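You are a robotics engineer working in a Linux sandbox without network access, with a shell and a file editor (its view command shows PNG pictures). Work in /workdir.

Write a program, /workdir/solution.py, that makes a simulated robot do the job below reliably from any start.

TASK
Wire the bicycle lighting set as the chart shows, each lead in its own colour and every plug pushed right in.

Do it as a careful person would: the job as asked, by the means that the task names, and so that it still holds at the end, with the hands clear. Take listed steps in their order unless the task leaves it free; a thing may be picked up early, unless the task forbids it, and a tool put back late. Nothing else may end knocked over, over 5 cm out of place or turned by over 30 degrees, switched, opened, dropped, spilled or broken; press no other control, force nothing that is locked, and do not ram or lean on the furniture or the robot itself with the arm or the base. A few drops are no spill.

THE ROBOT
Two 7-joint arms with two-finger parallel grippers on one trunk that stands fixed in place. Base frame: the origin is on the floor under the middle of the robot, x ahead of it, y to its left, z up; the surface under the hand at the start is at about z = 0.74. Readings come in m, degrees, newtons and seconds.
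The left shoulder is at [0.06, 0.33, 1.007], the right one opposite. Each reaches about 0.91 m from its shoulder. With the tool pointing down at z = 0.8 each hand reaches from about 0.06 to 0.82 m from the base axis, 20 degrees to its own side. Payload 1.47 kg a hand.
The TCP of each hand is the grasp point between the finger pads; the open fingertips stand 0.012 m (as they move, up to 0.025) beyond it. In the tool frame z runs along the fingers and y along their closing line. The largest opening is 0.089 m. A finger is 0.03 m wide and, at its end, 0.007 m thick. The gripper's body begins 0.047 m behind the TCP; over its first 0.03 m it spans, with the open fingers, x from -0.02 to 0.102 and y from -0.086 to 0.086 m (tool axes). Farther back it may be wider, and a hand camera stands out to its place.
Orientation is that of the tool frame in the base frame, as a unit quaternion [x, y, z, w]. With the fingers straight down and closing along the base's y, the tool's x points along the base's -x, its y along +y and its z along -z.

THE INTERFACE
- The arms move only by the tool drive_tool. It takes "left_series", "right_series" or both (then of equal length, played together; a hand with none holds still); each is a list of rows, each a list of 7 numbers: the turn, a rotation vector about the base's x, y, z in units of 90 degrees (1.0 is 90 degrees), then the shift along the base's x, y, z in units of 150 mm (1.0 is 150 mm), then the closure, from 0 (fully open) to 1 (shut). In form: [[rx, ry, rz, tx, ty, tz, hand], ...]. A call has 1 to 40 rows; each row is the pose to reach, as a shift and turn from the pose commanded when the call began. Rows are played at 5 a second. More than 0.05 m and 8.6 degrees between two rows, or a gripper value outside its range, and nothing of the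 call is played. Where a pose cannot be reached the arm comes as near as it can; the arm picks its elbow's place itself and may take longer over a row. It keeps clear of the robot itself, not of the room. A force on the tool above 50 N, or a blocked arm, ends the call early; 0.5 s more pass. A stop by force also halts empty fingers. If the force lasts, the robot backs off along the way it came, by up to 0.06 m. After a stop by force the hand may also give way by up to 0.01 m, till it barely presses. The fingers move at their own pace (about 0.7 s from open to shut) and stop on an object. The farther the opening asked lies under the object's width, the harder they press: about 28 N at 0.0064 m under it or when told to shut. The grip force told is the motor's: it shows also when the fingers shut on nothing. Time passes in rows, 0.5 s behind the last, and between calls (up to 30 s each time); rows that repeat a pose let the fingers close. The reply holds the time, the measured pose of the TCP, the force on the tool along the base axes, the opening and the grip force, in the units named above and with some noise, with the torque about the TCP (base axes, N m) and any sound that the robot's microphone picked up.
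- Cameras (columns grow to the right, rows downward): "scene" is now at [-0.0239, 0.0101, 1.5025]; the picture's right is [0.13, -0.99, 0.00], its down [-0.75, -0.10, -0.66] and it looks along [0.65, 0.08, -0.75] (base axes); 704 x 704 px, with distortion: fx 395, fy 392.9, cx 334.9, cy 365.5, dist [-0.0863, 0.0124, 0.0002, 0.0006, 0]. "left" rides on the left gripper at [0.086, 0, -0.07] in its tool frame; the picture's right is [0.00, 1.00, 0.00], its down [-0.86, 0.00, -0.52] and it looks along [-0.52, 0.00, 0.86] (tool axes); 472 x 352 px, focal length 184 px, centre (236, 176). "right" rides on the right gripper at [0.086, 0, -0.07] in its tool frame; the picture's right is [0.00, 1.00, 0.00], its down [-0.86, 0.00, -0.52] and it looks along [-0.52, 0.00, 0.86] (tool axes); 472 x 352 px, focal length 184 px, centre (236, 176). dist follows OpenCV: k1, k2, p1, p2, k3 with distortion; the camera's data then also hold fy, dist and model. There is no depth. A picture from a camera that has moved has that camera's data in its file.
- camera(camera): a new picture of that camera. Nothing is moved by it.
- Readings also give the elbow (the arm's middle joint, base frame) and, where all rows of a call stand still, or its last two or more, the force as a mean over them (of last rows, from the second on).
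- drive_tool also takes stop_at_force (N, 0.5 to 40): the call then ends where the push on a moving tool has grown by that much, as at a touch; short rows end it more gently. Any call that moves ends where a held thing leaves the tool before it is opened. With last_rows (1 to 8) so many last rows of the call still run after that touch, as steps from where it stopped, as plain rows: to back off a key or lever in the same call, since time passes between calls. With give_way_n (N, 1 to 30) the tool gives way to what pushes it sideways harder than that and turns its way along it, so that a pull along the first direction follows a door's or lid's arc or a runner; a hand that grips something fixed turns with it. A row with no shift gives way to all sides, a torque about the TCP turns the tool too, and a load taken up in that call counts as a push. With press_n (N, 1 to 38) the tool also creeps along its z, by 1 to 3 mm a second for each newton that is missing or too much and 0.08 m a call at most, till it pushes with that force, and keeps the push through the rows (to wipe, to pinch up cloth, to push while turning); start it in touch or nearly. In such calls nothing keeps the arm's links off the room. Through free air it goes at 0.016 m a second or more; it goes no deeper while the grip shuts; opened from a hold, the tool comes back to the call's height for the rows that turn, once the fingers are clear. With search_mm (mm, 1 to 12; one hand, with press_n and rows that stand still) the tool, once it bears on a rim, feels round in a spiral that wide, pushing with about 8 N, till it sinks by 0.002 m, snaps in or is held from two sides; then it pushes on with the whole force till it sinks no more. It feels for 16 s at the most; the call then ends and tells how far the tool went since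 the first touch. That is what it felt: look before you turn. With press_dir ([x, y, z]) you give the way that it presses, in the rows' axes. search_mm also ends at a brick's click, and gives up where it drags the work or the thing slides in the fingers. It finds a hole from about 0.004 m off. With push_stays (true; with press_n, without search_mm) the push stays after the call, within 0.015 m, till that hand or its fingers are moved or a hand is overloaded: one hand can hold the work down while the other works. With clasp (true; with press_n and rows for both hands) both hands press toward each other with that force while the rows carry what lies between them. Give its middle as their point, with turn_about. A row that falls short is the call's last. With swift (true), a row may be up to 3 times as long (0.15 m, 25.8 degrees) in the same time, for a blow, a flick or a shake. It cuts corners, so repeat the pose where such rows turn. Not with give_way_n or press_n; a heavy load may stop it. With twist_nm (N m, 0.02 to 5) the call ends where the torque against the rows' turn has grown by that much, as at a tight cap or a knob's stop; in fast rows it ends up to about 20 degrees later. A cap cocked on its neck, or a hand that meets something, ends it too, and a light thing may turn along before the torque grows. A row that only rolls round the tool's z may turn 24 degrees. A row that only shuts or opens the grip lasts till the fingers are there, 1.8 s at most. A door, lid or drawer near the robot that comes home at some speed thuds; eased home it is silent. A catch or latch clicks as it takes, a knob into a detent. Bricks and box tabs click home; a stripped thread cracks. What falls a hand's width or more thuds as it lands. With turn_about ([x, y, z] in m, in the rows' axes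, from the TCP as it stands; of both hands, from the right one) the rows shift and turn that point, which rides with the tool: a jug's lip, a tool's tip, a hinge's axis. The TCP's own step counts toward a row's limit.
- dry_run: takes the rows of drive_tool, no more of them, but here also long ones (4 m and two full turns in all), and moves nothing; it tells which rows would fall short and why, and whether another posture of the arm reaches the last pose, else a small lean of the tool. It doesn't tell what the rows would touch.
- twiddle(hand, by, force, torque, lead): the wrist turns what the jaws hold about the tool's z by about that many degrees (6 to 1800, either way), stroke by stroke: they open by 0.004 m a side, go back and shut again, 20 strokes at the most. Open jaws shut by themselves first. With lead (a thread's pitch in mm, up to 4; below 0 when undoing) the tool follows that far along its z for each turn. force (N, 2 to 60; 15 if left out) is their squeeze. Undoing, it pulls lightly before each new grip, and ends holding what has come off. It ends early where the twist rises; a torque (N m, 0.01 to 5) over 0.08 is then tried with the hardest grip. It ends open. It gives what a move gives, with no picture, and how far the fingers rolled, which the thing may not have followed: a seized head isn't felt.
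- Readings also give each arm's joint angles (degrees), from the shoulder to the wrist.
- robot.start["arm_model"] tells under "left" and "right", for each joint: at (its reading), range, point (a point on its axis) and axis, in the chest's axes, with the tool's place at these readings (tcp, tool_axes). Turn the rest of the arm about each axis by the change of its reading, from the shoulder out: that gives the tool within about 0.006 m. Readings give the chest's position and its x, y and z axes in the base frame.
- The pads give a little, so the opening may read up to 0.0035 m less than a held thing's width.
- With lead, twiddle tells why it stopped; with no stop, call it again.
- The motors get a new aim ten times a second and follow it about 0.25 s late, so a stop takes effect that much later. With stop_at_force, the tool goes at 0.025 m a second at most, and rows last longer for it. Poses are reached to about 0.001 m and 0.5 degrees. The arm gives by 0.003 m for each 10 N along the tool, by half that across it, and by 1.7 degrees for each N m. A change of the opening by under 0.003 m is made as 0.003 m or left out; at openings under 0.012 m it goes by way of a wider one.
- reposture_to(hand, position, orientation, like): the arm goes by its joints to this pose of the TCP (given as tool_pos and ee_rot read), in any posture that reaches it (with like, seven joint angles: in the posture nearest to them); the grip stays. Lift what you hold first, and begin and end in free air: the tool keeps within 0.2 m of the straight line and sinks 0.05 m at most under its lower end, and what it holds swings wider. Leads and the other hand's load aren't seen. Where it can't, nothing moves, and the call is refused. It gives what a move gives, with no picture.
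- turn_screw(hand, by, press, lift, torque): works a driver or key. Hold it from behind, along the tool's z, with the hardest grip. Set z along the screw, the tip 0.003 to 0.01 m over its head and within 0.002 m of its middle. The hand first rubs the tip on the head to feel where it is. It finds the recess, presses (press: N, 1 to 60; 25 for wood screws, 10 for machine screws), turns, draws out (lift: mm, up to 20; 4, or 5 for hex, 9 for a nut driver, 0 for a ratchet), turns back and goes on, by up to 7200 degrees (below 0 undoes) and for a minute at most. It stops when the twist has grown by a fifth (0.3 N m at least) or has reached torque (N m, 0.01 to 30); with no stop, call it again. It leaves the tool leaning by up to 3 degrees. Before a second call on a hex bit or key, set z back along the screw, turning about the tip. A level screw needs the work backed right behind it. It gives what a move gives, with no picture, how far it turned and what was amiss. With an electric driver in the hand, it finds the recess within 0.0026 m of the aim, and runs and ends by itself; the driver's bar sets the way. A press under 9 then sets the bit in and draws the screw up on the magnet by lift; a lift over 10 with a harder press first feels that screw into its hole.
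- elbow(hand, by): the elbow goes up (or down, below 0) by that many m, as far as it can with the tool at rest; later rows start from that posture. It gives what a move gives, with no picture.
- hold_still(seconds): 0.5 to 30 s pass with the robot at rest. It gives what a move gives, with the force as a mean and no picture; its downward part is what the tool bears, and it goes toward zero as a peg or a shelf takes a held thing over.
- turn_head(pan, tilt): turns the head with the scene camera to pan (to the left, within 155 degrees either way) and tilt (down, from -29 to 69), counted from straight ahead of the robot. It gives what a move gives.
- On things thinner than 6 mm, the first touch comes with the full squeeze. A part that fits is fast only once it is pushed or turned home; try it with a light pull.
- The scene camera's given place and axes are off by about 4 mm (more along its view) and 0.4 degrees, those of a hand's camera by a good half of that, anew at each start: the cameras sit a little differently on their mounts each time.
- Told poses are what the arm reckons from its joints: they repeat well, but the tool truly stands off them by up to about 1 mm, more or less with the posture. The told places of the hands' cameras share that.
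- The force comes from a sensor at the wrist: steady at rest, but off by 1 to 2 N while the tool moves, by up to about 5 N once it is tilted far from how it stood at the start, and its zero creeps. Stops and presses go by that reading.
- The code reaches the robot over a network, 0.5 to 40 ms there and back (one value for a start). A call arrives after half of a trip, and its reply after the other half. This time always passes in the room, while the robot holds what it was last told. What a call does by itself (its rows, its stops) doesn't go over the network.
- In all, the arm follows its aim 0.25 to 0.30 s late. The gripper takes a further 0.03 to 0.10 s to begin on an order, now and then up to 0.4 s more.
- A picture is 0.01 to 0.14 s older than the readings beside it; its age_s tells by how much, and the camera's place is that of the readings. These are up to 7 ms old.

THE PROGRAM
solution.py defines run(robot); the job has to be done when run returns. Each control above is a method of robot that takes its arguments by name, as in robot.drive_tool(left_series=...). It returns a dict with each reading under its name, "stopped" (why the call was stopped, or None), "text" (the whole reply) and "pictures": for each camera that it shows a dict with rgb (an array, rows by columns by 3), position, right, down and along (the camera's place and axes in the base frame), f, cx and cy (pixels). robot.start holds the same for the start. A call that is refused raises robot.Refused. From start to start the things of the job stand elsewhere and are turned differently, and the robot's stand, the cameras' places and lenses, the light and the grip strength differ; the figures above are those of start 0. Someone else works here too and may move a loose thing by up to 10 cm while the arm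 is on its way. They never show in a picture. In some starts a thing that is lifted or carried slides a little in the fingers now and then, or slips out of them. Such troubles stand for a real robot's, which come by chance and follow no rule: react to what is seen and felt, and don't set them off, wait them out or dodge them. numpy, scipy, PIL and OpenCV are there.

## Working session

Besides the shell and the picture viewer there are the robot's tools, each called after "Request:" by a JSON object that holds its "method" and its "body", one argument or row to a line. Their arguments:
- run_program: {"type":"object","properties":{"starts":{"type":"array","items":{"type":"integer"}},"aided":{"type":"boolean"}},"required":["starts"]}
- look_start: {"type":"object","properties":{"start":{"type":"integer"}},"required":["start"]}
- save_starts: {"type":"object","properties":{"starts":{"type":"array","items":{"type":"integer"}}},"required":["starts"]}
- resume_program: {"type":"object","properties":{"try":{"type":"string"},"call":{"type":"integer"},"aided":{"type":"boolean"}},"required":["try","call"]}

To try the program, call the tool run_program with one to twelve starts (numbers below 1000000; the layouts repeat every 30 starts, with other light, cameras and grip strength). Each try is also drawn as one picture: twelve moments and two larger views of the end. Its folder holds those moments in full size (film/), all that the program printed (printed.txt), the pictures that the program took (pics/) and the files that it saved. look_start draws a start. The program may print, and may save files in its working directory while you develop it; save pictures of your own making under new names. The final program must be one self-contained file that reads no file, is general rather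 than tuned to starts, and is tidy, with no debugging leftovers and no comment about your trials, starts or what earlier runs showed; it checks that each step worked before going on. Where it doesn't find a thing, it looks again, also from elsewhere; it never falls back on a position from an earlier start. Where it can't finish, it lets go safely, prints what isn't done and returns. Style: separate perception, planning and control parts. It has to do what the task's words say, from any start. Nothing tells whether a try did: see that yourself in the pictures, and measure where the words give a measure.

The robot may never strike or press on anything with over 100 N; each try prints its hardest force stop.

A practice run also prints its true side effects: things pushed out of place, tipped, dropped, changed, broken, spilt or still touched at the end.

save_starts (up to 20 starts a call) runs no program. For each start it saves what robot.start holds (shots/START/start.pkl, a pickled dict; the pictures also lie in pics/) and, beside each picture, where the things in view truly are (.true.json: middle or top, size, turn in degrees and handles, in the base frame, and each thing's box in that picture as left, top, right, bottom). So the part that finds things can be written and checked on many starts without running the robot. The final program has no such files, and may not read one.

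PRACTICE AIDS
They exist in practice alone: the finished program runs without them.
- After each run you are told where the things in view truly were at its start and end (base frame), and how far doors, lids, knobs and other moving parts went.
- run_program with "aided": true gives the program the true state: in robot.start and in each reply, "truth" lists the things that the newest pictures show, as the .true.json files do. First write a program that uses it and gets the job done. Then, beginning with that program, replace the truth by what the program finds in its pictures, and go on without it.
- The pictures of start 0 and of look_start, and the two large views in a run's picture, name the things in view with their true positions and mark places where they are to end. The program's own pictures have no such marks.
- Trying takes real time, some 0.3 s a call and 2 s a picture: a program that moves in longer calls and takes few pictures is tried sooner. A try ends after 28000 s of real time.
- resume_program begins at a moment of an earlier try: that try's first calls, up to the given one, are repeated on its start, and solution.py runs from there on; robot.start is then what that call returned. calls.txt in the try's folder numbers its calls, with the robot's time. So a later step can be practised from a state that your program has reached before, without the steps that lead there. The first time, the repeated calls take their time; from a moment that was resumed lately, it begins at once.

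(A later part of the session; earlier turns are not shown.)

```bash
cd /workdir; cat src/a_head.py; cat src/b_perc.py
```

```text
"""Wire the bicycle lighting set as its chart shows.

The robot reads the chart and the labels, measures the sockets with its hand
cameras, and then takes the leads plug by plug: look, grip, carry, push home,
check.  Lengths are in metres, angles in degrees, forces in newtons.
"""
import itertools
from dataclasses import dataclass, replace
from functools import cached_property

import cv2
import numpy as np
from PIL import Image, ImageDraw, ImageFont
from scipy.optimize import least_squares, linear_sum_assignment
from scipy.spatial.transform import Rotation

# ============================================================================
# The parts and their measures
# ============================================================================

TABLE_Z = 0.74
TABLE_FRONT = 0.34                  # from the socket faces to the table's edge
TABLE_HALF_WIDTH = 0.60

# Sockets from left to right, as offsets from the middle of the board.
SOCKET_ALONG = np.array([350, 255, 160, 85, 51, 17, -17, -51, -85, -160, -255, -350]) / 1000
SOCKET_HEIGHT = 0.04
SWITCH_SOCKETS = (3, 4, 5, 6, 7, 8)
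DEVICE_SOCKETS = (0, 1, 2, 9, 10, 11)

# The chart's card: its half sizes, the height of its middle, and how far it leans back.
CARD_HALF = np.array([0, 0.208, 0.15])
CARD_HEIGHT = 0.172
CARD_LEAN = 27.7

# A device's name in the chart, and the label on its box.
DEVICES = {"DYNAMO": "DYNAMO", "BATTERY": "BATTERY", "SPEEDOMETER": "SPEEDO",
           "FRONT LAMP": "FRONT", "HORN": "HORN", "REAR LAMP": "REAR"}

# Hue, and chroma relative to the table's brightness, of the coloured leads.
TINTS = {"red": (2, 1.0), "orange": (24, 1.3), "yellow": (49, 1.35),
         "green": (133, 0.65), "blue": (221, 1.0)}
COLOURS = (*TINTS, "white")

PLUG_HALF = np.array([0.015, 0.0065, 0.0065])       # the body's half sizes
PLUG_ROUNDING = 0.002
PLUG_TIP = 0.025                    # from the body's middle to the pin's end
PLUG_REST_Z = TABLE_Z + PLUG_HALF[2]
# The sleeve and the start of the cord: place on the plug's axis, and radius.
PLUG_TAIL = np.array([(-0.018, 0.0041), (-0.0205, 0.0037), (-0.023, 0.0033),
                      (-0.028, 0.002), (-0.031, 0.002)])
CORD_LENGTH = 0.425
CORD_RADIUS = 0.002
CORD_Z = TABLE_Z + CORD_RADIUS
CORD_STEP = 0.006                   # between the points of a traced cord
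# A lead springs back to a U.  Its left half, from the plug's middle to the bend.
HALF_LEAD = np.array([(0, 33), (-48, 34), (-71, 37), (-117, 49), (-141, 52), (-164, 50),
                      (-186, 40), (-201, 23), (-206, 8)]) / 1000


def wrap(angle):
    return (angle + 180) % 360 - 180


def unit(vectors):
    return vectors / np.maximum(np.linalg.norm(vectors, axis=-1, keepdims=True), 1e-9)


def grid(*axes):
    """All combinations of the values given, one to a row."""
    return np.stack(np.meshgrid(*axes, indexing="ij"), -1).reshape(-1, len(axes))


def bearing(vectors):
    return np.degrees(np.arctan2(vectors[..., 1], vectors[..., 0]))


def cross(u, v):
    """The upward part of the cross product."""
    return u[..., 0] * v[..., 1] - u[..., 1] * v[..., 0]


def heading_axes(yaw, pitch):
    """Forward, left and up (as rows) of something with this heading and nose-up tilt."""
    yaw, pitch = np.broadcast_arrays(np.radians(yaw), np.radians(pitch))
    cy, sy, cp, sp = np.cos(yaw), np.sin(yaw), np.cos(pitch), np.sin(pitch)
    return np.stack([np.stack([cy * cp, sy * cp, sp], -1),
                     np.stack([-sy, cy, 0 * cy], -1),
                     np.stack([-cy * sp, -sy * sp, cp], -1)], -2)


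@dataclass(frozen=True)
class Pose:
    """Where a plug's middle, or a hand's TCP, is and how it is turned."""
    x: float
    y: float
    z: float
    yaw: float
    pitch: float = 0.0

    @property
    def position(self):
        return np.array([self.x, self.y, self.z])

    @property
    def numbers(self):
        return np.array([self.x, self.y, self.z, self.yaw, self.pitch])

    @property
    def axes(self):
        return heading_axes(self.yaw, self.pitch)

    def moved(self, step):
        return Pose(*(self.position + step), self.yaw, self.pitch)

    def shifted(self, ahead=0.0, left=0.0, up=0.0):
        """Moved level along and across its heading, and straight up."""
        return self.moved(np.array([ahead, left, up]) @ heading_axes(self.yaw, 0))

    def distance(self, other):
        return float(np.hypot(self.x - other.x, self.y - other.y))


def many_poses(points, z, yaw, pitch=0):
    """The numbers of poses above these points, one to a row."""
    return np.stack(np.broadcast_arrays(points[..., 0], points[..., 1], z, yaw, pitch), -1)


def turned_round(pose):
    return replace(pose, yaw=wrap(pose.yaw + 180), pitch=-pose.pitch)


@dataclass(frozen=True)
class Board:
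    """The middle of the line of socket faces, and the way that plugs go in."""
    x: float
    y: float
    yaw: float

    def point(self, depth, along, height):
        """Depth runs into the board, along to its left, height up from the table."""
        local = np.stack(np.broadcast_arrays(depth, along, height), -1)
        return local @ heading_axes(self.yaw, 0) + (self.x, self.y, TABLE_Z)

    def local(self, points):
        return (points - np.array([self.x, self.y, TABLE_Z])) @ heading_axes(self.yaw, 0).T

    def pose(self, depth, along, height, turn=0.0, pitch=0.0):
        return Pose(*self.point(depth, along, height), self.yaw + turn, pitch)

    def seat(self, socket):
        """The pose of a plug that is right in."""
        return self.pose(-PLUG_HALF[0], SOCKET_ALONG[socket], SOCKET_HEIGHT)


# ============================================================================
# Perception
# ============================================================================

# A ball that holds the housing of a parked arm's shoulder: its middle from the joint, and its radius.
HOUSING_OFFSET = np.array([0.055, 0, 0.036])
HOUSING_RADIUS = 0.102


class View:
    """A picture with its camera's geometry, corrected by a shift and a turn of the mount."""

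    def __init__(self, picture, correction=(0, 0, 0, 0, 0, 0)):
        self.rgb = np.asarray(picture["rgb"])
        axes = np.array([picture["right"], picture["down"], picture["along"]], float)
        self.position = np.array(picture["position"], float) + np.array(correction[:3]) @ axes
        self.axes = Rotation.from_rotvec(correction[3:]).as_matrix() @ axes
        self.focal = np.array([picture["f"], picture.get("fy", picture["f"])])
        self.centre = np.array([picture["cx"], picture["cy"]]) - 0.5
        self.distortion = picture.get("dist")
        self._masks = {}

    def project(self, points):
        local = (points - self.position) @ self.axes.T
        flat = local[..., :2] / np.maximum(local[..., 2:], 1e-3)
        if self.distortion is not None:
            k1, k2, p1, p2, k3 = self.distortion
            x, y = flat[..., 0], flat[..., 1]
            r = np.minimum(x * x + y * y, 3)
            gain = 1 + r * (k1 + r * (k2 + r * k3))
            flat = np.stack([x * gain + 2 * p1 * x * y + p2 * (r + 2 * x * x),
                             y * gain + p1 * (r + 2 * y * y) + 2 * p2 * x * y], -1)
        return flat * self.focal + self.centre

    def sample(self, image, points, outside=0):
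        """The image's values where these points of the room appear."""
        pixels = np.clip(self.project(points), -9, 9999).astype("f4").reshape(-1, 2)
        padded = np.resize(pixels, (len(pixels) // 1024 + 1, 1024, 2))
        values = cv2.remap(image, padded, None, cv2.INTER_LINEAR, borderValue=outside)
        values = values.reshape(-1, *image.shape[2:])[:len(pixels)]
        return values.reshape(points.shape[:-1] + image.shape[2:])

    def pixel_size(self, point):
        return float((point - self.position) @ self.axes[2]) / self.focal[0]

    @cached_property
    def log_grey(self):
        return np.log(self.rgb.mean(2).astype("f4") + 15)


class TableView(View):
    """A view of the table before the board; the table's grey is its colour reference.

    The robot's `shoulders` are as white as a lead, so what they cover is left out.
    """

    def __init__(self, picture, board, correction=(0, 0, 0, 0, 0, 0), shoulders=()):
        super().__init__(picture, correction)
        self.uncovered = np.ones(self.rgb.shape[:2], "f4")
        ball = heading_axes(*grid(range(0, 360, 15), range(-75, 90, 15)).T)[:, 0]
        for shoulder in shoulders:
            housing = self.project(shoulder + HOUSING_OFFSET + HOUSING_RADIUS * ball)
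            cv2.fillConvexPoly(self.uncovered, cv2.convexHull(np.int32(housing)), 0)
        spots = grid(np.arange(-TABLE_FRONT + 0.02, -0.02, 0.006), np.arange(-0.55, 0.55, 0.006))
        seen = self.sample(self.rgb, board.point(*spots.T, 0))
        seen = seen[seen.min(1) > 0]
        if len(seen) < 50:
            seen = self.rgb.reshape(-1, 3)
        seen = seen[seen.sum(1) >= 0.6 * np.percentile(seen.sum(1), 75)]
        self.table_colour = np.maximum(np.median(seen, 0), 1).astype("f4")

    @cached_property
    def balanced(self):
        return self.rgb.astype("f4") / self.table_colour

    @cached_property
    def tint(self):
        return hue_and_chroma(self.balanced)

    @cached_property
    def light(self):
        """How brightly the table round each pixel is lit; 1 where nothing shades it."""
        grey = np.uint8(np.clip(self.balanced.mean(2) * 100, 0, 255))
        small = cv2.medianBlur(cv2.resize(grey, None, fx=0.25, fy=0.25), 15)
        return np.maximum(cv2.resize(small, grey.shape[::-1]) / np.float32(100), 0.6)

    def mask(self, colour):
        """About 1 where the picture shows a lead of this colour, 0 on the bare table."""
        if colour not in self._masks:
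            hue, chroma = self.tint
            if colour == "white":
                mask = (self.balanced.min(2) / self.light - 1) / 1.1 * np.clip(2 - chroma / 0.25, 0, 1)
                mask *= self.uncovered
            else:
                own, strength = TINTS[colour]
                likeness = np.clip(2.5 - 2 * abs(wrap(hue - own)) / (13 if own < 90 else 30), 0, 1)
                mask = likeness * chroma / strength / np.minimum(self.light, 1)
            self._masks[colour] = np.clip(mask, 0, 1.1).astype("f4")
        return self._masks[colour]

    def others(self, colour):
        """The same for the leads of all other colours."""
        return np.max([self.mask(other) for other in COLOURS if other != colour], 0)

    def on_level(self, points, z):
        """The points at height z that appear in the same places as these."""
        sight = points - self.position
        return self.position + sight * (z - self.position[2]) / sight[..., 2:]


def hue_and_chroma(rgb):
    a = rgb[..., 0] - (rgb[..., 1] + rgb[..., 2]) / 2
    b = (rgb[..., 1] - rgb[..., 2]) * 0.866
    return np.degrees(np.arctan2(b, a)), np.hypot(a, b)


def blur(image, sigma):
    return cv2.GaussianBlur(image, (0, 0), sigma)


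def climb(contrast, numbers, steps, bands):
    """From a pose's five numbers to the pose with the most contrast across its outline.

    It goes in four rounds of ever shorter steps; `bands` are how far from the outline each looks.
    """
    strides = grid(*[(0, -step, step) if step else (0,) for step in steps])
    for scale, band in zip((1, 0.5, 0.25, 0.1), bands):
        for _ in range(4):
            trials = numbers + scale * strides
            best = contrast(trials, band).argmax()
            numbers = trials[best]
            if best == 0:
                break
    return Pose(*numbers[:3], wrap(numbers[3]), numbers[4])


# ---- the board and its sockets ---------------------------------------------

def board_pattern():
    """Points on the board (depth, along, height), each with how light it looks."""
    points = []
    for socket, a in enumerate(SOCKET_ALONG):
        if socket in DEVICE_SOCKETS:
            for side in (-0.022, 0, 0.022):
                points += [(0, a + side, 0.034, -1), (0, a + side, 0.05, -1),
                           (-0.025, a + side, 0, 0.6)]
            points += [(0, a + side, 0.021, 0.2) for side in (-0.012, 0, 0.012)]
            points += [(-0.004, a + side, 0.012, 0.3) for side in (-0.046, 0.046)]
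        else:
            points += [(0, a, 0.058, 1), (0, a + 0.017, 0.058, -0.3), (0, a - 0.017, 0.058, -0.3),
                       (0, a, 0.03, -0.3), (-0.025, a, 0, 0.6), (0.012, a, 0.071, 1)]
    return np.array(points)


def find_board(view):
    """The board to about a centimetre, from the head's view; None if it isn't seen."""
    pattern = board_pattern()
    lightness = unit(pattern[:, 3] - pattern[:, 3].mean())

    def match(places, image):
        scores = []
        for part in np.array_split(places, len(places) // 8000 + 1):
            points = pattern[:, :3] @ heading_axes(part[:, 2], 0)
            points += np.c_[part[:, :2], np.full(len(part), TABLE_Z)][:, None]
            seen = view.sample(image, points)
            seen -= seen.mean(1, keepdims=True)
            scores.append(seen @ lightness / (np.linalg.norm(seen, axis=1) + 0.5))
        return np.concatenate(scores)

    places = grid(np.arange(0.45, 0.9, 0.008), np.arange(-0.3, 0.3, 0.012), np.arange(-24, 25, 2))
    best = places[np.argsort(-match(places, blur(view.log_grey, 1.5)))[:12]]
    steps = grid(*[np.arange(-4, 5)] * 3) * (0.002, 0.002, 0.3)
    places = (best[:, None] + steps).reshape(-1, 3)
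    scores = match(places, blur(view.log_grey, 0.6))
    return Board(*places[scores.argmax()]) if scores.max() > 0.55 else None


def find_rings(view, board, reach):
    """The pixels of the socket mouths that lie within `reach` of where they are expected."""
    step, rim = 0.0005, 11
    steps = int(reach / step)
    radius = np.hypot(*np.meshgrid(*[np.arange(-rim, rim + 1) * step] * 2))
    across, up = np.meshgrid(*[np.arange(-steps - rim, steps + rim + 1) * step] * 2)
    matches = {}
    for socket, along in enumerate(SOCKET_ALONG):
        mouth = board.point(0, along, SOCKET_HEIGHT)
        column, row = view.project(mouth)
        sight = board.local(mouth) - board.local(view.position)
        in_view = 10 < column < view.rgb.shape[1] - 10 and 10 < row < 0.85 * view.rgb.shape[0]
        if in_view and np.linalg.norm(sight) < min(0.32, 2 * sight[0]):
            shine = 1.0 if socket in DEVICE_SOCKETS else 0.25
            ring = np.select([radius < 0.0023, radius < 0.0034], [shine / 2 - 1, shine], 0)
            patch = view.sample(view.log_grey, board.point(0, along + across, SOCKET_HEIGHT + up))
            matches[socket] = cv2.matchTemplate(patch, blur(ring.astype("f4"), 1.2),
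                                                cv2.TM_CCOEFF_NORMED)
    if not matches:
        return {}
    votes = sum(cv2.dilate(np.maximum(m, 0) ** 2, np.ones((5, 5))) for m in matches.values())
    rows, columns = np.indices(votes.shape)
    near = np.hypot(rows - rows.flat[votes.argmax()], columns - columns.flat[votes.argmax()]) <= 7
    rings = {}
    for socket, match in matches.items():
< truncated lines 358-526 >
...our), plug.position + spots @ np.array([forward, across]))
    points, normals, weights = outline(plug.numbers[None], view.position)
    around = view.sample(view.mask(colour), points + 0.004 * normals)
    return float(body.mean() - (around * weights).sum())


def cord_behind(view, colour, plug):
    """How plainly a cord of its colour runs on from this plug's tail (0 to 1)."""
    back, bend = np.meshgrid(np.arange(0.002, 0.03, 0.002), np.linspace(-14, 14, 15))
    spots = np.stack([-PLUG_TIP - back, bend * back ** 2, -0.1 * back], -1)
    return float(view.sample(view.mask(colour), plug.position + spots @ plug.axes).mean(1).max())


def find_plugs(view, board, colour):
    """The plugs of this colour that seem to lie on the table, each with a score, best first."""
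    depth, along = np.meshgrid(np.arange(-TABLE_FRONT - 0.02, -0.018, 0.002),
                               np.arange(-TABLE_HALF_WIDTH, TABLE_HALF_WIDTH, 0.002))
    points = board.point(depth, along, PLUG_HALF[2])
    bulk = blur(view.sample(view.mask(colour), points), 2.2)
    tops = (bulk == cv2.dilate(bulk, np.ones((7, 7)))) & (bulk > 0.25)
    tops &= cv2.erode(bulk, np.ones((17, 17))) < 0.4 * bulk
    shifts = np.arange(-3, 4) * 0.003
    found = []
    for spot in points[tops][np.argsort(-bulk[tops])[:8]]:
        trials = grid(shifts, shifts, [0], np.arange(-180, 180, 12), [0]) + np.r_[spot, 0, 0]
        contrast = plug_contrast([view], colour, trials, 0.003)
        rough = Pose(*trials[contrast.argmax()])
        opposite = np.where(abs(wrap(trials[:, 3] - rough.yaw)) > 120, contrast, -1)
        ways = [fit_plug([view], colour, guess, (0.002, 0.002, 0, 5, 0))
                for guess in (rough, Pose(*trials[opposite.argmax()]))]
        plug = max(ways, key=lambda way: plug_contrast([view], colour, way.numbers[None], 0.002)[0]
                   + 0.3 * cord_behind(view, colour, way))
        found.append((plug_score(view, colour, plug), plug))
    plugs = []
    for score, plug in sorted(found, key=lambda pair: -pair[0]):
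        if board.local(plug.position)[0] < -0.012 and all(plug.distance(p) > 0.013 for _, p in plugs):
            plugs.append((score, plug))
    return plugs


def measure_plug(views, colour, rough):
    """A plug's pose from several views; level on the table unless it plainly isn't."""
    trials = np.array([(*views[0].on_level(rough.position, z), rough.yaw, pitch)
                       for z in np.arange(PLUG_REST_Z, TABLE_Z + 0.06, 0.002)
                       for pitch in range(-40, 41, 10)])
    free = Pose(*trials[plug_contrast(views, colour, trials, 0.002).argmax()])
    free = fit_plug(views, colour, free, (0.001, 0.001, 0.0015, 3, 4))
    raised = free.z - PLUG_REST_Z + PLUG_HALF[0] * abs(np.sin(np.radians(free.pitch))) > 0.0025
    if raised and free.z > PLUG_REST_Z:
        return free
    return fit_plug(views, colour, replace(free, z=PLUG_REST_Z, pitch=0), (0.002, 0.002, 0, 4, 0))


def seating_gap(view, colour, seat):
    """How far the plug in a socket stands out from its seat; None if no such plug is there."""
    gaps = np.arange(-0.003, 0.013, 0.00025)
    trials = seat.numbers - np.outer(gaps, np.r_[seat.axes[0], 0, 0])
    gap = float(gaps[plug_contrast([view], colour, trials, 0).argmax()])
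    return gap if plug_score(view, colour, seat.shifted(ahead=-gap)) > 0.4 else None


def trace_cord(view, colour, plug, length):
    """Points along a plug's cord, CORD_STEP apart, as far as it can be followed."""
    width = 2 * int(0.012 / view.pixel_size(plug.position)) + 1
    own, other = (np.clip(2 * cv2.morphologyEx(mask, cv2.MORPH_TOPHAT, np.ones((width, width))), 0, 1)
                  for mask in (view.mask(colour), view.others(colour)))
    turns = np.arange(-24, 25, 4)
    spread = np.outer(np.arange(-2, 3) * 0.001, plug.axes[1])
    paths = (plug.position - PLUG_TIP * plug.axes[0] + spread)[:, None]
    headings, bends, scores = np.full(5, plug.yaw + 180.0), np.zeros(5), np.zeros(5)
    seen, tail_height = np.zeros((5, 1)), paths[0, 0, 2] - CORD_Z
    for step in range(1, int(length / CORD_STEP) + 1):
        heading = headings[:, None] + turns
        points = paths[:, -1:] + CORD_STEP * heading_axes(heading, 0)[..., 0, :]
        points[..., 2] = CORD_Z + tail_height * np.cos(min(step * CORD_STEP / 0.12, 1) * np.pi / 2) ** 2
        gaps = np.linalg.norm(points[:, :, None, :2] - paths[:, None, :-6, :2], axis=3)
        evidence = view.sample(own, points) * (gaps.min(2, initial=1) > 0.005)
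        score = (scores[:, None] + np.maximum(evidence, 0.4 * view.sample(other, points))
                 - ((turns - 0.6 * bends[:, None]) / 22) ** 2)
        ranking = np.argsort(-score.ravel())
        cells = np.round(np.dstack([points[..., :2] / 0.002, heading / 10])) @ (1, 2 ** 12, 2 ** 24)
        firsts = np.sort(np.unique(cells.ravel()[ranking], return_index=True)[1])
        kept = np.unravel_index(ranking[firsts[:120]], score.shape)
        paths = np.concatenate([paths[kept[0]], points[kept][:, None]], 1)
        seen = np.c_[seen[kept[0]], evidence[kept]]
        headings, bends, scores = heading[kept], turns[kept[1]], score[kept]
    return paths[0][:max(np.cumsum(seen[0] - 0.25).argmax(), 3) + 1]


def plug_ahead(cord):
    """The plug that the last points of a traced lead would be."""
    way = unit(cord[-1] - cord[-4])
    return Pose(*(cord[-1] - 0.012 * way)[:2], PLUG_REST_Z, bearing(way))


def facing(view, colour, plug):
    """A plug, turned round if its cord leaves at the other end."""
    ways = [plug, fit_plug([view], colour, turned_round(plug), (0.002, 0.002, 0, 5, 0))]
    cords = [trace_cord(view, colour, way, 0.1) for way in ways]
    ahead, behind = (view.sample(view.mask(colour), cord[2:]).sum() for cord in cords[::-1])
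    return ways[int(ahead > 2 * behind)]


@dataclass
class Lead:
    """A lead as it lies: its cord runs from the first end to the second."""
    colour: str
    ends: list                      # the poses of its two plugs
    sockets: list                   # for each end, the socket that it is in, or None
    hidden: list                    # for each end, whether it is only inferred from the cord
    cord: np.ndarray

    @property
    def loose(self):
        return [end for end in (0, 1) if self.sockets[end] is None]

    @cached_property
    def points(self):
        """Along the whole lead, from pin to pin."""
        first, second = (end.position + np.outer(np.arange(0.024, -0.02, -CORD_STEP), end.axes[0])
                         for end in self.ends)
        return np.vstack([first, self.cord, second[::-1]])

    @property
    def turning(self):
        """1 if it bends to the left on its way from the first end, else -1."""
        points = self.points - self.points[0]
        return 1 if cross(points[:-1], points[1:]).sum() > 0 else -1


def bare_end(view, board, colour):
    """Where a cord of this colour ends, when none of its plugs shows; None if no cord does."""
    tries = grid(np.arange(-TABLE_FRONT, -0.03, 0.004), np.arange(-0.58, 0.58, 0.004), [0.002])
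    points = board.point(*tries.T)
    points = points[np.argsort(-view.sample(view.mask(colour), points))[:3000:10]]
    axes = heading_axes(np.arange(0, 180, 10), 0)
    lines = points[:, None, None] + np.linspace(-0.015, 0.015, 7)[:, None] * axes[:, None, 0]
    left, middle, right = (view.sample(view.mask(colour), lines + aside * axes[:, None, 1]).mean(2)
                           for aside in (0.008, 0, -0.008))
    ridge = middle - np.maximum(left, right)
    best, turn = np.unravel_index(ridge.argmax(), ridge.shape)
    if ridge.max() < 0.25:
        return None
    start = Pose(*points[best], 10 * turn).shifted(ahead=PLUG_TIP)
    return plug_ahead(trace_cord(view, colour, start, CORD_LENGTH))


def find_lead(view, board, colour, seated):
    """The lead of this colour, which is plugged into the sockets `seated`; None if it isn't seen."""
    ends = [board.seat(socket) for socket in seated]
    for score, plug in find_plugs(view, board, colour) if len(ends) < 2 else ():
        within_reach = all(plug.distance(end) < CORD_LENGTH + 2 * PLUG_TIP for end in ends)
        at_edge = board.local(plug.position)[0] < 0.01 - TABLE_FRONT    # a cord looks thick there
        if score > (0.62 if at_edge else 0.38) and within_reach and len(ends) < 2:
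            ends.append(facing(view, colour, plug))
    sockets, hidden = (list(seated) + [None, None])[:2], [len(ends) < 1, len(ends) < 2]
    ends = ends or [bare_end(view, board, colour)]
    if ends[0] is None:
        return None
    if len(ends) == 1:
        cord = trace_cord(view, colour, ends[0], CORD_LENGTH + 0.06)
        return Lead(colour, [ends[0], plug_ahead(cord)], sockets, hidden, cord[:max(len(cord) - 6, 2)])
    first, second = (trace_cord(view, colour, end, 0.65 * CORD_LENGTH) for end in ends)
    lengths = (np.arange(len(first))[:, None] + np.arange(len(second))) * CORD_STEP
    gaps = np.linalg.norm(first[:, None] - second, axis=2)
    i, j = np.unravel_index((gaps + 0.2 * abs(lengths + gaps - CORD_LENGTH)).argmin(), gaps.shape)
    bridge = np.linspace(first[i], second[j], int(gaps[i, j] / CORD_STEP) + 2)[:-1]
    return Lead(colour, ends, sockets, hidden, np.vstack([first[:i], bridge, second[j::-1]]))


def crossings(view, lead, other):
    """For each place where two leads cross: how surely `other` is the upper one (-1 to 1)."""
    mine, theirs = (view.on_level(each.points, CORD_Z) for each in (lead, other))
    a, b = np.diff(mine[:, :2], axis=0)[:, None], np.diff(theirs[:, :2], axis=0)
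    between = theirs[:-1, :2] - mine[:-1, None, :2]
    area = cross(a, b) + 1e-15
    s, t = cross(between, b) / area, cross(between, a) / area
    looks = np.array([np.median(view.sample(view.balanced, each.cord), 0) - 1 for each in (lead, other)])

    def showing(which, place, way):
        """The least share of a lead's colour along its way through a place."""
        spots = grid(np.arange(-0.006, 0.0061, 0.001), np.arange(-0.002, 0.0021, 0.001))
        colours = view.sample(view.balanced, place + spots @ np.array([(*way, 0), (-way[1], way[0], 0)]))
        return ((colours - 1) @ np.linalg.pinv(looks))[:, which].reshape(13, 5).max(1).min()

    found = []
    for i, j in zip(*np.nonzero((s >= 0) & (s < 1) & (t >= 0) & (t < 1))):
        place = mine[i] + s[i, j] * (mine[i + 1] - mine[i])
        upper = showing(1, place, unit(b[j])) - showing(0, place, unit(a[i, 0]))
        found.append(float(np.clip(3 * upper, -1, 1)))
    return found


class Layout:
    """The leads as they lie at one moment, and the free room between them."""

    CELL = 0.003

    def __init__(self, scene, board, leads):
        self.scene, self.board, self.leads = scene, board, leads
        self._room = {}

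    def room(self, colour, points):
        """How far these points are from the nearest lead of another colour."""
        corner = np.array([-TABLE_FRONT - 0.12, -TABLE_HALF_WIDTH])
        if colour not in self._room:
            depth, along = np.meshgrid(np.arange(corner[0], -0.02, self.CELL),
                                       np.arange(corner[1], TABLE_HALF_WIDTH, self.CELL), indexing="ij")
            seen = self.scene.sample(self.scene.others(colour), self.board.point(depth, along, 0.002))
            free = np.uint8((seen < 0.33) | (depth < 0.01 - TABLE_FRONT))
            for lead in self.leads.values():
                if lead.colour != colour:
                    cells = (self.board.local(lead.points)[:, :2] - corner) / self.CELL
                    cv2.polylines(free, [np.int32(np.round(cells[:, ::-1]))], False, 0)
            self._room[colour] = cv2.distanceTransform(free, cv2.DIST_L2, 5) * self.CELL
        cells = np.round((self.board.local(points)[..., :2] - corner) / self.CELL).astype(int)
        cells = np.clip(cells, 0, np.array(self._room[colour].shape) - 1)
        return self._room[colour][cells[..., 0], cells[..., 1]]

    def lies_over(self, upper, lower):
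        """How surely one lead lies over another somewhere (-1 to 1)."""
        return max(crossings(self.scene, self.leads[lower], self.leads[upper]), default=-1)


def measure_cord(views, colour, rough):
    """The pose of the piece of cord near `rough`, from several views; None if there is none."""
    tries = grid(np.arange(-0.018, 0.0181, 0.001), np.arange(-0.03, 0.04, 0.001), np.arange(-30, 31, 6))
    middles = rough.position + tries[:, :1] * rough.axes[1]
    middles[:, 2] = CORD_Z + tries[:, 1]
    axes = heading_axes(rough.yaw + tries[:, 2], 0)
    points = middles[:, None] + np.linspace(-0.01, 0.01, 7)[:, None] * axes[:, None, 0]
    ridges = []
    for view in views:
        mask = blur(view.mask(colour), 1)
        left, middle, right = (view.sample(mask, points + aside * axes[:, None, 1]).mean(1)
                               for aside in (0.004, 0, -0.004))
        ridges.append(middle - (left + right) / 2)
    scores = (np.min(ridges, 0) + np.mean(ridges, 0)) / 2
    best = (scores - 3 * abs(tries[:, 1])).argmax()
    return Pose(*middles[best], rough.yaw + tries[best, 2]) if np.min(ridges, 0)[best] > 0.15 else None


@dataclass(frozen=True)
class Surroundings:
    """What lies where the fingers are to go for a thing."""
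    covered: bool                   # something runs right over it
    high: bool                      # something passes beside it, higher than its top
    low: bool                       # something lies beside it, lower than its top


def surroundings(views, colour, pose, radius):
    """Look round a plug or a piece of cord for places that show the same lead in all views."""
    heights = np.arange(CORD_Z, pose.z + 0.05, 0.002)
    spots = grid(np.arange(-0.017, 0.0171, 0.001), np.arange(-0.0175, 0.018, 0.001), heights)
    points = spots @ heading_axes(pose.yaw, 0) + (pose.x, pose.y, 0)
    shows = {each: np.array([view.sample(view.mask(each), points) > 0.4 for view in views])
             for each in COLOURS}
    own = shows.pop(colour)
    hidden = own & (spots[:, 2] < pose.z)
    foreign = np.any([(seen | hidden).all(0) & (seen.sum(0) >= 2) for seen in shows.values()], 0)
    own = own.all(0) & (abs(spots[:, 1]) > max(radius + 0.004, 0.008))

    def levels(filled):
        """For each spot on the table, the middle height of what is over it; nan if nothing is."""
        filled = filled.reshape(-1, len(heights))
        return np.where(filled.any(1), filled @ heights / np.maximum(filled.sum(1), 1), np.nan)

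    def present(found):
        return bool(found.sum() >= 8)

    left, level, top = spots[::len(heights), 1], levels(foreign | own), pose.z + radius
    own_over = levels(own) > top - 0.002
    return Surroundings(
        covered=(present((level > top) & (abs(left) < 0.005))
                 or present(own_over & (left > 0)) and present(own_over & (left < 0))),
        high=present(level > top + 0.003),
        low=present((level <= top + 0.003) & (level > pose.z - radius - 0.008)))
```

```bash
cd /workdir; sed -n 195,375p src/b_perc.py
```

```text
                                                cv2.TM_CCOEFF_NORMED)
    if not matches:
        return {}
    votes = sum(cv2.dilate(np.maximum(m, 0) ** 2, np.ones((5, 5))) for m in matches.values())
    rows, columns = np.indices(votes.shape)
    near = np.hypot(rows - rows.flat[votes.argmax()], columns - columns.flat[votes.argmax()]) <= 7
    rings = {}
    for socket, match in matches.items():
        i, j = np.unravel_index(np.where(near, match, -1).argmax(), match.shape)
        around = match[max(i - 1, 0):i + 2, max(j - 1, 0):j + 2]
        if around.shape == (3, 3) and match[i, j] >= max(0.55, around.max()):
            offset = (np.array([j + peak(*around[1]), i + peak(*around[:, 1])]) - steps) * step
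            rings[socket] = view.project(
                board.point(0, SOCKET_ALONG[socket] + offset[0], SOCKET_HEIGHT + offset[1]))
    return rings


def peak(before, top, after):
    """The summit of the parabola through three values, counted from the middle one."""
    return 0.5 * (before - after) / min(before - 2 * top + after, -1e-9)


def calibrate(pictures, board):
    """Fit the board's place and a hand camera's mounting to the socket mouths in its pictures.

    Returns both, or None if too few mouths agree.
    """
    def errors(values, sightings):
        fitted, correction = Board(*values[:3]), values[3:]
        parts = [correction * 90]
        for picture, rings in zip(pictures, sightings):
            view = View(picture, correction)
            parts += [view.project(fitted.point(0, SOCKET_ALONG[socket], SOCKET_HEIGHT)) - pixel
                      for socket, pixel in rings.items()]
        return np.concatenate(parts)

    values = np.r_[board.x, board.y, board.yaw, np.zeros(6)]
    for reach, used in ((0.028, pictures[:1]), (0.009, pictures), (0.004, pictures)):
        sightings = [find_rings(View(p, values[3:]), Board(*values[:3]), reach) for p in used]
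        fit = least_squares(errors, values, args=(sightings,), loss="soft_l1", f_scale=0.7,
                            x_scale=np.r_[0.003, 0.003, 0.2, [0.003] * 6])
        values = fit.x
    agreeing = np.sum(np.linalg.norm(fit.fun[6:].reshape(-1, 2), axis=1) < 1)
    if agreeing < 10 or sum(len(rings) >= 2 for rings in sightings) < 3:
        return None
    return Board(*values[:3]), values[3:]


# ---- the chart and the labels ----------------------------------------------

def lettering(word):
    """A word as it would be printed, cut to its ink."""
    sheet = Image.new("L", (520, 80))
    ImageDraw.Draw(sheet).text((10, 10), word, 255, ImageFont.load_default(48), stroke_width=1)
    return np.asarray(sheet.crop(sheet.getbbox()), "f4")


def word_score(ink, word):
    """How well a word, at the best size and place, matches the writing on a patch."""
    def strokes(image):
        return blur(image, 1.3) - blur(image, 5)

    letters, patch = lettering(word), strokes(np.pad(ink.astype("f4"), 8, "edge"))
    best = -1
    for height, width in itertools.product(range(12, 29, 2), range(60, ink.shape[1], 3)):
        if 0.55 < width / height / len(word) < 1.25:
            scaled = cv2.resize(letters, (width, height), interpolation=cv2.INTER_AREA)
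            pattern = strokes(np.pad(scaled, ((2, 2), (6, 6))))
            best = max(best, cv2.matchTemplate(patch, pattern, cv2.TM_CCOEFF_NORMED).max())
    return best


def assign(scores, margin):
    """The best one-to-one choice of a column for each row; None if a swap is nearly as good."""
    rows, columns = linear_sum_assignment(-scores)
    chosen = scores[:, columns]
    loss = np.diag(chosen)[:, None] + np.diag(chosen) - chosen - chosen.T
    return list(columns) if loss[np.triu_indices(len(rows), 1)].min() >= margin else None


def read_words(inks, words):
    """Which of the words each of the patches shows, or None."""
    order = assign(np.array([[word_score(ink, word) for word in words] for ink in inks]), 0.12)
    return order and [words[i] for i in order]


def chart_picture(view, board):
    """The card that leans behind the board, seen square on, 480 by 360."""
    run = np.linspace(-0.95, 0.95, 12)
    rim = np.vstack([grid([0], (-1, 1), run), grid([0], run, (-1, 1))]) * CARD_HALF

    def contrast(cards, band):
        spokes = rim @ heading_axes(cards[:, 3], cards[:, 4])
        inside, outside = (view.sample(view.log_grey, cards[:, None, :3] + scale * spokes)
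                           for scale in (1 - band, 1 + band))
        return (inside - outside).mean(1)

    depth, along, turn = grid(np.arange(0.16, 0.3, 0.008), np.arange(-0.2, 0.2, 0.008),
                              np.arange(-20, 21, 2)).T
    cards = many_poses(board.point(depth, along, 0), TABLE_Z + CARD_HEIGHT, board.yaw + turn, -CARD_LEAN)
    card = climb(contrast, cards[contrast(cards, 0.035).argmax()], (0.004, 0.004, 0.004, 1, 1),
                 bands=(0.025, 0.015, 0.015, 0.015))
    left, up = np.meshgrid(np.linspace(1, -1, 480), np.linspace(1, -1, 360))
    return view.sample(view.rgb, card.position + (np.dstack([0 * up, left, up]) * CARD_HALF) @ card.axes)


def read_chart(view, board):
    """(colour, device) for each numbered socket of the switch box, or None."""
    card = chart_picture(view, board)
    card = card / np.maximum(np.percentile(card.reshape(-1, 3), 75, axis=0), 1).astype("f4")
    ink = 1 - card.mean(2)
    likeness, names = [], []
    for top in 50 + 49 * np.arange(len(SWITCH_SOCKETS)):
        drawn = card[top + 25:top + 42, 75:270].reshape(-1, 3)
        strongest = drawn[np.argsort(hue_and_chroma(drawn)[1])[-300:]].mean(0)
        hue, chroma = hue_and_chroma(strongest)
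        coloured = min(chroma / 0.25, 1)
        likeness.append([coloured / (1 + (wrap(hue - own) / 15) ** 2) for own, _ in TINTS.values()]
                        + [1 - coloured])
        names.append(ink[top:top + 48, 270:470])
    colours, devices = assign(np.array(likeness), 0.3), read_words(names, list(DEVICES))
    if not colours or not devices:
        return None
    return [(COLOURS[colour], device) for colour, device in zip(colours, devices)]


def label_ink(view, board, socket):
    across, up = np.meshgrid(np.arange(0.033, -0.033, -0.0004), np.arange(0.034, 0.011, -0.0004))
    return view.sample(view.rgb, board.point(0, SOCKET_ALONG[socket] + across, up)).min(2)


# ---- plugs and cords -------------------------------------------------------

def outline(poses, eye):
    """Points on the outlines of plugs as seen from `eye`, their outward normals and weights."""
    centres, axes = poses[:, :3], heading_axes(poses[:, 3], poses[:, 4])
    sight = unit(np.einsum("nij,nj->ni", axes, centres - eye))
    core = PLUG_HALF - PLUG_ROUNDING
    points, normals, weights = [], [], []
    for axis, count in enumerate((7, 4, 3)):
        edge = np.eye(3)[axis]
        across = np.cross(edge, sight)
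        for normal in (unit(across), -unit(across)):
            corner = np.sign(normal) * core + PLUG_ROUNDING * normal
            places = [corner + t * core * edge for t in np.linspace(-0.9, 0.9, count)]
            if axis == 0:
                places += [t * edge + radius * normal for t, radius in PLUG_TAIL]
            points += places
            normals += [normal] * len(places)
            weights += [np.linalg.norm(across, axis=1) * core[axis] / count] * len(places)
    points, normals, weights = (np.stack(part, 1) for part in (points, normals, weights))
    return centres[:, None] + points @ axes, normals @ axes, weights / weights.sum(1, keepdims=True)


def plug_contrast(views, colour, poses, band):
    """How much more of the colour lies just inside these plugs' outlines than just outside."""
    total = 0
    for view in views:
        points, normals, weights = outline(poses, view.position)
        step = normals * max(band, 1.2 * view.pixel_size(poses[0, :3]))
        mask = view.mask(colour)
        contrast = view.sample(mask, points - step) - view.sample(mask, points + step)
        total = total + (contrast * weights).sum(1)
    return total / len(views)


def fit_plug(views, colour, plug, steps):
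    return climb(lambda poses, band: plug_contrast(views, colour, poses, band), plug.numbers, steps,
                 bands=(0.002, 0, 0, 0))


def plug_score(view, colour, plug):
    """How well the colour fills this plug's body and no more: near 1 for a plug, 0.3 for a cord."""
    forward = plug.axes[0]
    across = unit(np.cross(forward, plug.position - view.position))
    spots = grid(np.linspace(-0.012, 0.012, 7), (-0.0045, 0, 0.0045))
    body = view.sample(view.mask(colour), plug.position + spots @ np.array([forward, across]))
    points, normals, weights = outline(plug.numbers[None], view.position)
    around = view.sample(view.mask(colour), points + 0.004 * normals)
    return float(body.mean() - (around * weights).sum())
```

```bash
cd /workdir; cat src/d_ctrl.py; cat t9.py
```

```text
# ============================================================================
# Control
# ============================================================================

FULL_OPENING = 0.089
PLUG_OPENING = 0.022
NARROW_OPENING = 0.018              # leaves no room for a cord beside the plug
CORD_OPENING = 0.015


class Setback(Exception):
    """A step didn't work; the job goes on with a fresh look."""


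class Blocked(Setback):
    """The fingers can't get at this place."""


class Arm:
    """One arm with its gripper and camera."""

    def __init__(self, robot, side):
        self.robot, self.side = robot, side
        self.kinematics = Kinematics(robot.start, side)
        self.reply = robot.start
        self.closure = 0.0
        self.heading = 0.0
        self.parked = False
        self.board = self.correction = None     # as this arm measures them

    def reading(self, name):
        return np.array(self.reply[f"{self.side}_{name}"])

    @property
    def pose(self):
        forward = -Rotation.from_quat(self.reading("ee_rot")).as_matrix()[:, 0]
        return Pose(*self.reading("tool_pos"), self.heading + wrap(bearing(forward) - self.heading),
                    np.degrees(np.arcsin(forward[2])))

    @property
    def opening(self):
        return float(self.reading("grip_width"))

    @property
    def heard_snap(self):
        return "snap" in str(self.reply.get("heard"))

    def picture(self):
        """A picture is older than the readings that go with it, so the hand comes to rest first."""
        self.reply = self.robot.hold_still(seconds=0.8)
        return self.robot.camera(camera=self.side)["pictures"][self.side]

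    def look(self):
        return TableView(self.picture(), self.board, self.correction)

    def look_from(self, pose):
        self.go(pose)
        return self.look()

    def drive(self, rows, **options):
        self.parked = False
        rows = [[*map(float, row), self.closure] for row in rows]
        self.reply = self.robot.drive_tool(**{f"{self.side}_series": rows}, **options)
        return not self.reply["stopped"]

    def rows(self, steps):
        """Rows that lead from the present pose through these poses."""
        turns = Rotation.from_matrix(tool_rotation(steps)) * Rotation.from_quat(self.reading("ee_rot")).inv()
        return np.c_[turns.as_rotvec(degrees=True) / 90, (steps[:, :3] - self.pose.position) / 0.15]

    def steps(self, path, stride, turn=7):
        steps, here = [], self.pose.numbers
        for there in (pose.numbers for pose in path):
            way = there - here
            count = int(max(np.linalg.norm(way[:3]) / stride, np.linalg.norm(way[3:]) / turn)) + 1
            steps += list(here + np.outer(np.arange(1, count + 1) / count, way))
            here = there
        return np.array(steps)

    def follow(self, *path, stride=0.03, guard=None):
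        """Go through these poses; with a guard, a push of so many newtons stops the hand."""
        steps = self.steps(path, stride)
        options = {"stop_at_force": guard} if guard else {}
        for part in np.array_split(steps, len(steps) // 24 + 1):
            rows = list(self.rows(part))
            done = self.drive(rows + [rows[-1]] * 2, **options)
            self.heading = part[-1, 3]
            if not done:
                return False
        return np.linalg.norm(self.pose.position - path[-1].position) < 0.004

    def go(self, *path, **options):
        if not self.follow(*path, **options):
            raise Setback(f"the {self.side} hand didn't get through ({self.reply['stopped']})")

    def settle(self, pose):
        """Take out what is left of the way to a pose that has nearly been reached."""
        if np.linalg.norm(self.pose.position - pose.position) > 0.0004:
            self.follow(pose)

    def can_follow(self, *path):
        rows = [[*map(float, row), self.closure] for row in self.rows(self.steps(path, 0.09, 25)[:40])]
        return not any("short" in key for key in self.robot.dry_run(**{f"{self.side}_series": rows}))

    def set_opening(self, opening):
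        self.closure = 1 - opening / FULL_OPENING
        self.drive(np.zeros((2, 6)))

    def press(self, direction, force, seconds, **options):
        self.drive(np.zeros((int(5 * seconds), 6)), press_n=force,
                   press_dir=[float(part) for part in direction], **options)

    def push_along(self, direction):
        return float(-self.reading("wrist_force") @ direction)

    def swing(self, pose, posture):
        """Through free air to a pose, into this posture; if no way is found, from a little higher."""
        self.parked = False
        goal = {"position": pose.position.tolist(),
                "orientation": Rotation.from_matrix(tool_rotation(pose.numbers)).as_quat().tolist(),
                "like": self.kinematics.joints(pose, posture).tolist()}
        for _ in range(3):
            try:
                self.reply = self.robot.reposture_to(hand=self.side, **goal)
                break
            except self.robot.Refused:
                self.follow(self.pose.shifted(up=0.02))
        else:
            raise Setback(f"the {self.side} arm finds no way")
        self.heading = pose.yaw
        if self.reply["stopped"]:
            raise Setback(f"the {self.side} arm was stopped ({self.reply['stopped']})")

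    def reach_down(self, hand, opening, between=None):
        """Lower the open fingers round a thing; returns how far short of `hand` a touch stopped them.

        If cords pass close above, the fingers go in shut down to the height `between`, and part them.
        """
        if between is not None:
            self.set_opening(0)
        above = hand.shifted(up=0.022) if between is None else replace(hand, z=between + FINGER_LENGTH)
        self.go(above.shifted(up=0.03))
        self.go(above, **({} if between is None else {"stride": 0.005, "guard": 3}))
        self.set_opening(opening)
        self.follow(hand, stride=0.004, guard=3.5)
        return self.pose.z - hand.z

    def release(self, height=0.06):
        """Open the fingers and draw them straight up.

        If a cord clings to them, they go down again, give it slack, open wider and pull a little more.
        """
        start = self.pose
        self.set_opening(PLUG_OPENING)
        for guard in (4, 4, 4, 6, 10, 20, 30):
            if self.follow(start.shifted(up=height), stride=0.02, guard=guard):
                return
            pull = self.reading("wrist_force") * (1, 1, 0)
            if np.linalg.norm(pull) > 2:
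                start = backed_off(self.board, start.moved(0.025 * unit(pull)))
            self.follow(start.shifted(up=0.003), guard=4)
            self.set_opening(0.035)
            height = min(height + 0.05, 0.2)
        raise Setback(f"the {self.side} hand is caught")

    def rise(self):
        if self.pose.z < TRAVEL_Z - 0.01:
            low = replace(self.pose, z=max(self.pose.z, TABLE_Z + 0.12))
            self.follow(low, backed_off(self.board, replace(self.pose, z=TRAVEL_Z), margin=0.06))

    def park(self):
        """Stand beside the table's end, out of the head's view of it."""
        if not self.parked:
            self.rise()
            sign = SIDES[self.side]
            self.swing(Pose(0.44, 0.6 * sign, 0.96, 65 * sign, HAND_PITCH), Posture(self.side, 0, 40))
            self.parked = True

    def approach(self, pose, posture=None):
        """From wherever the hand is to a pose near the board, coming from above."""
        high = backed_off(self.board, replace(pose, z=max(pose.z, TRAVEL_Z)), margin=0.06)
        if posture is None:
            strains = self.kinematics.strains(np.array([pose.numbers, high.numbers])).max(0)
            posture = [each for each in POSTURES if each.side == self.side][strains.argmin()]
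        self.rise()
        self.swing(high, posture)
        self.go(pose)

    def visit(self, pose):
        """To a pose above the leads, directly if the arm is at work and can."""
        if self.parked or not self.can_follow(pose):
            self.approach(pose)
        else:
            self.go(pose)


import sys,json,cv2,numpy as np,glob,time,os
from sol import *
import sol
from devio import *
oa=sol.assign; M=[]
def a(s,m):
    rows,cols=linear_sum_assignment(-s); ch=s[:,cols]; loss=np.diag(ch)[:,None]+np.diag(ch)-ch-ch.T
    M.append((round(float(loss[np.triu_indices(6,1)].min()),2),round(float(np.diag(ch).min()),2))); return oa(s,m)
sol.assign=a
RIGHT=[('red','DYNAMO'),('white','SPEEDOMETER'),('green','BATTERY'),('blue','HORN'),('yellow','FRONT LAMP'),('orange','REAR LAMP')]
fs=sorted(glob.glob('runs/010_start5/pics/0*scene.png'))[1:]+[sorted(glob.glob(d+'/pics/0*scene.png'))[1] for d in sorted(glob.glob('runs/0*')) if len(glob.glob(d+'/pics/0*scene.png'))>1][-18:]+sorted(glob.glob('shots/*/pics/000_scene.png'))
for f in fs:
    p=json.load(open(f[:-4]+'.json')); p['rgb']=cv2.imread(f)[...,::-1].copy()
    v=View(p); b=find_board(v); M.clear(); t=time.time()
    r=b and read_chart(v,b); print(f,'OK' if r==RIGHT else r,M,round(time.time()-t,1))
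for d in sorted(glob.glob('runs/010*')):
    R=Run(d[5:])
    if R.L['cal']['left'][0] is None: continue
    inks=[]; M.clear()
    for side,ss in(('left',DEVICE_SOCKETS[:3]),('right',DEVICE_SOCKETS[3:])):
        n=min(k for k,p in R.P.items() if p[1]==side); v=R.view(n); inks+=[label_ink(v,v.board,s) for s in ss]
    print(d,read_words(inks,list(DEVICES.values())),M)
```

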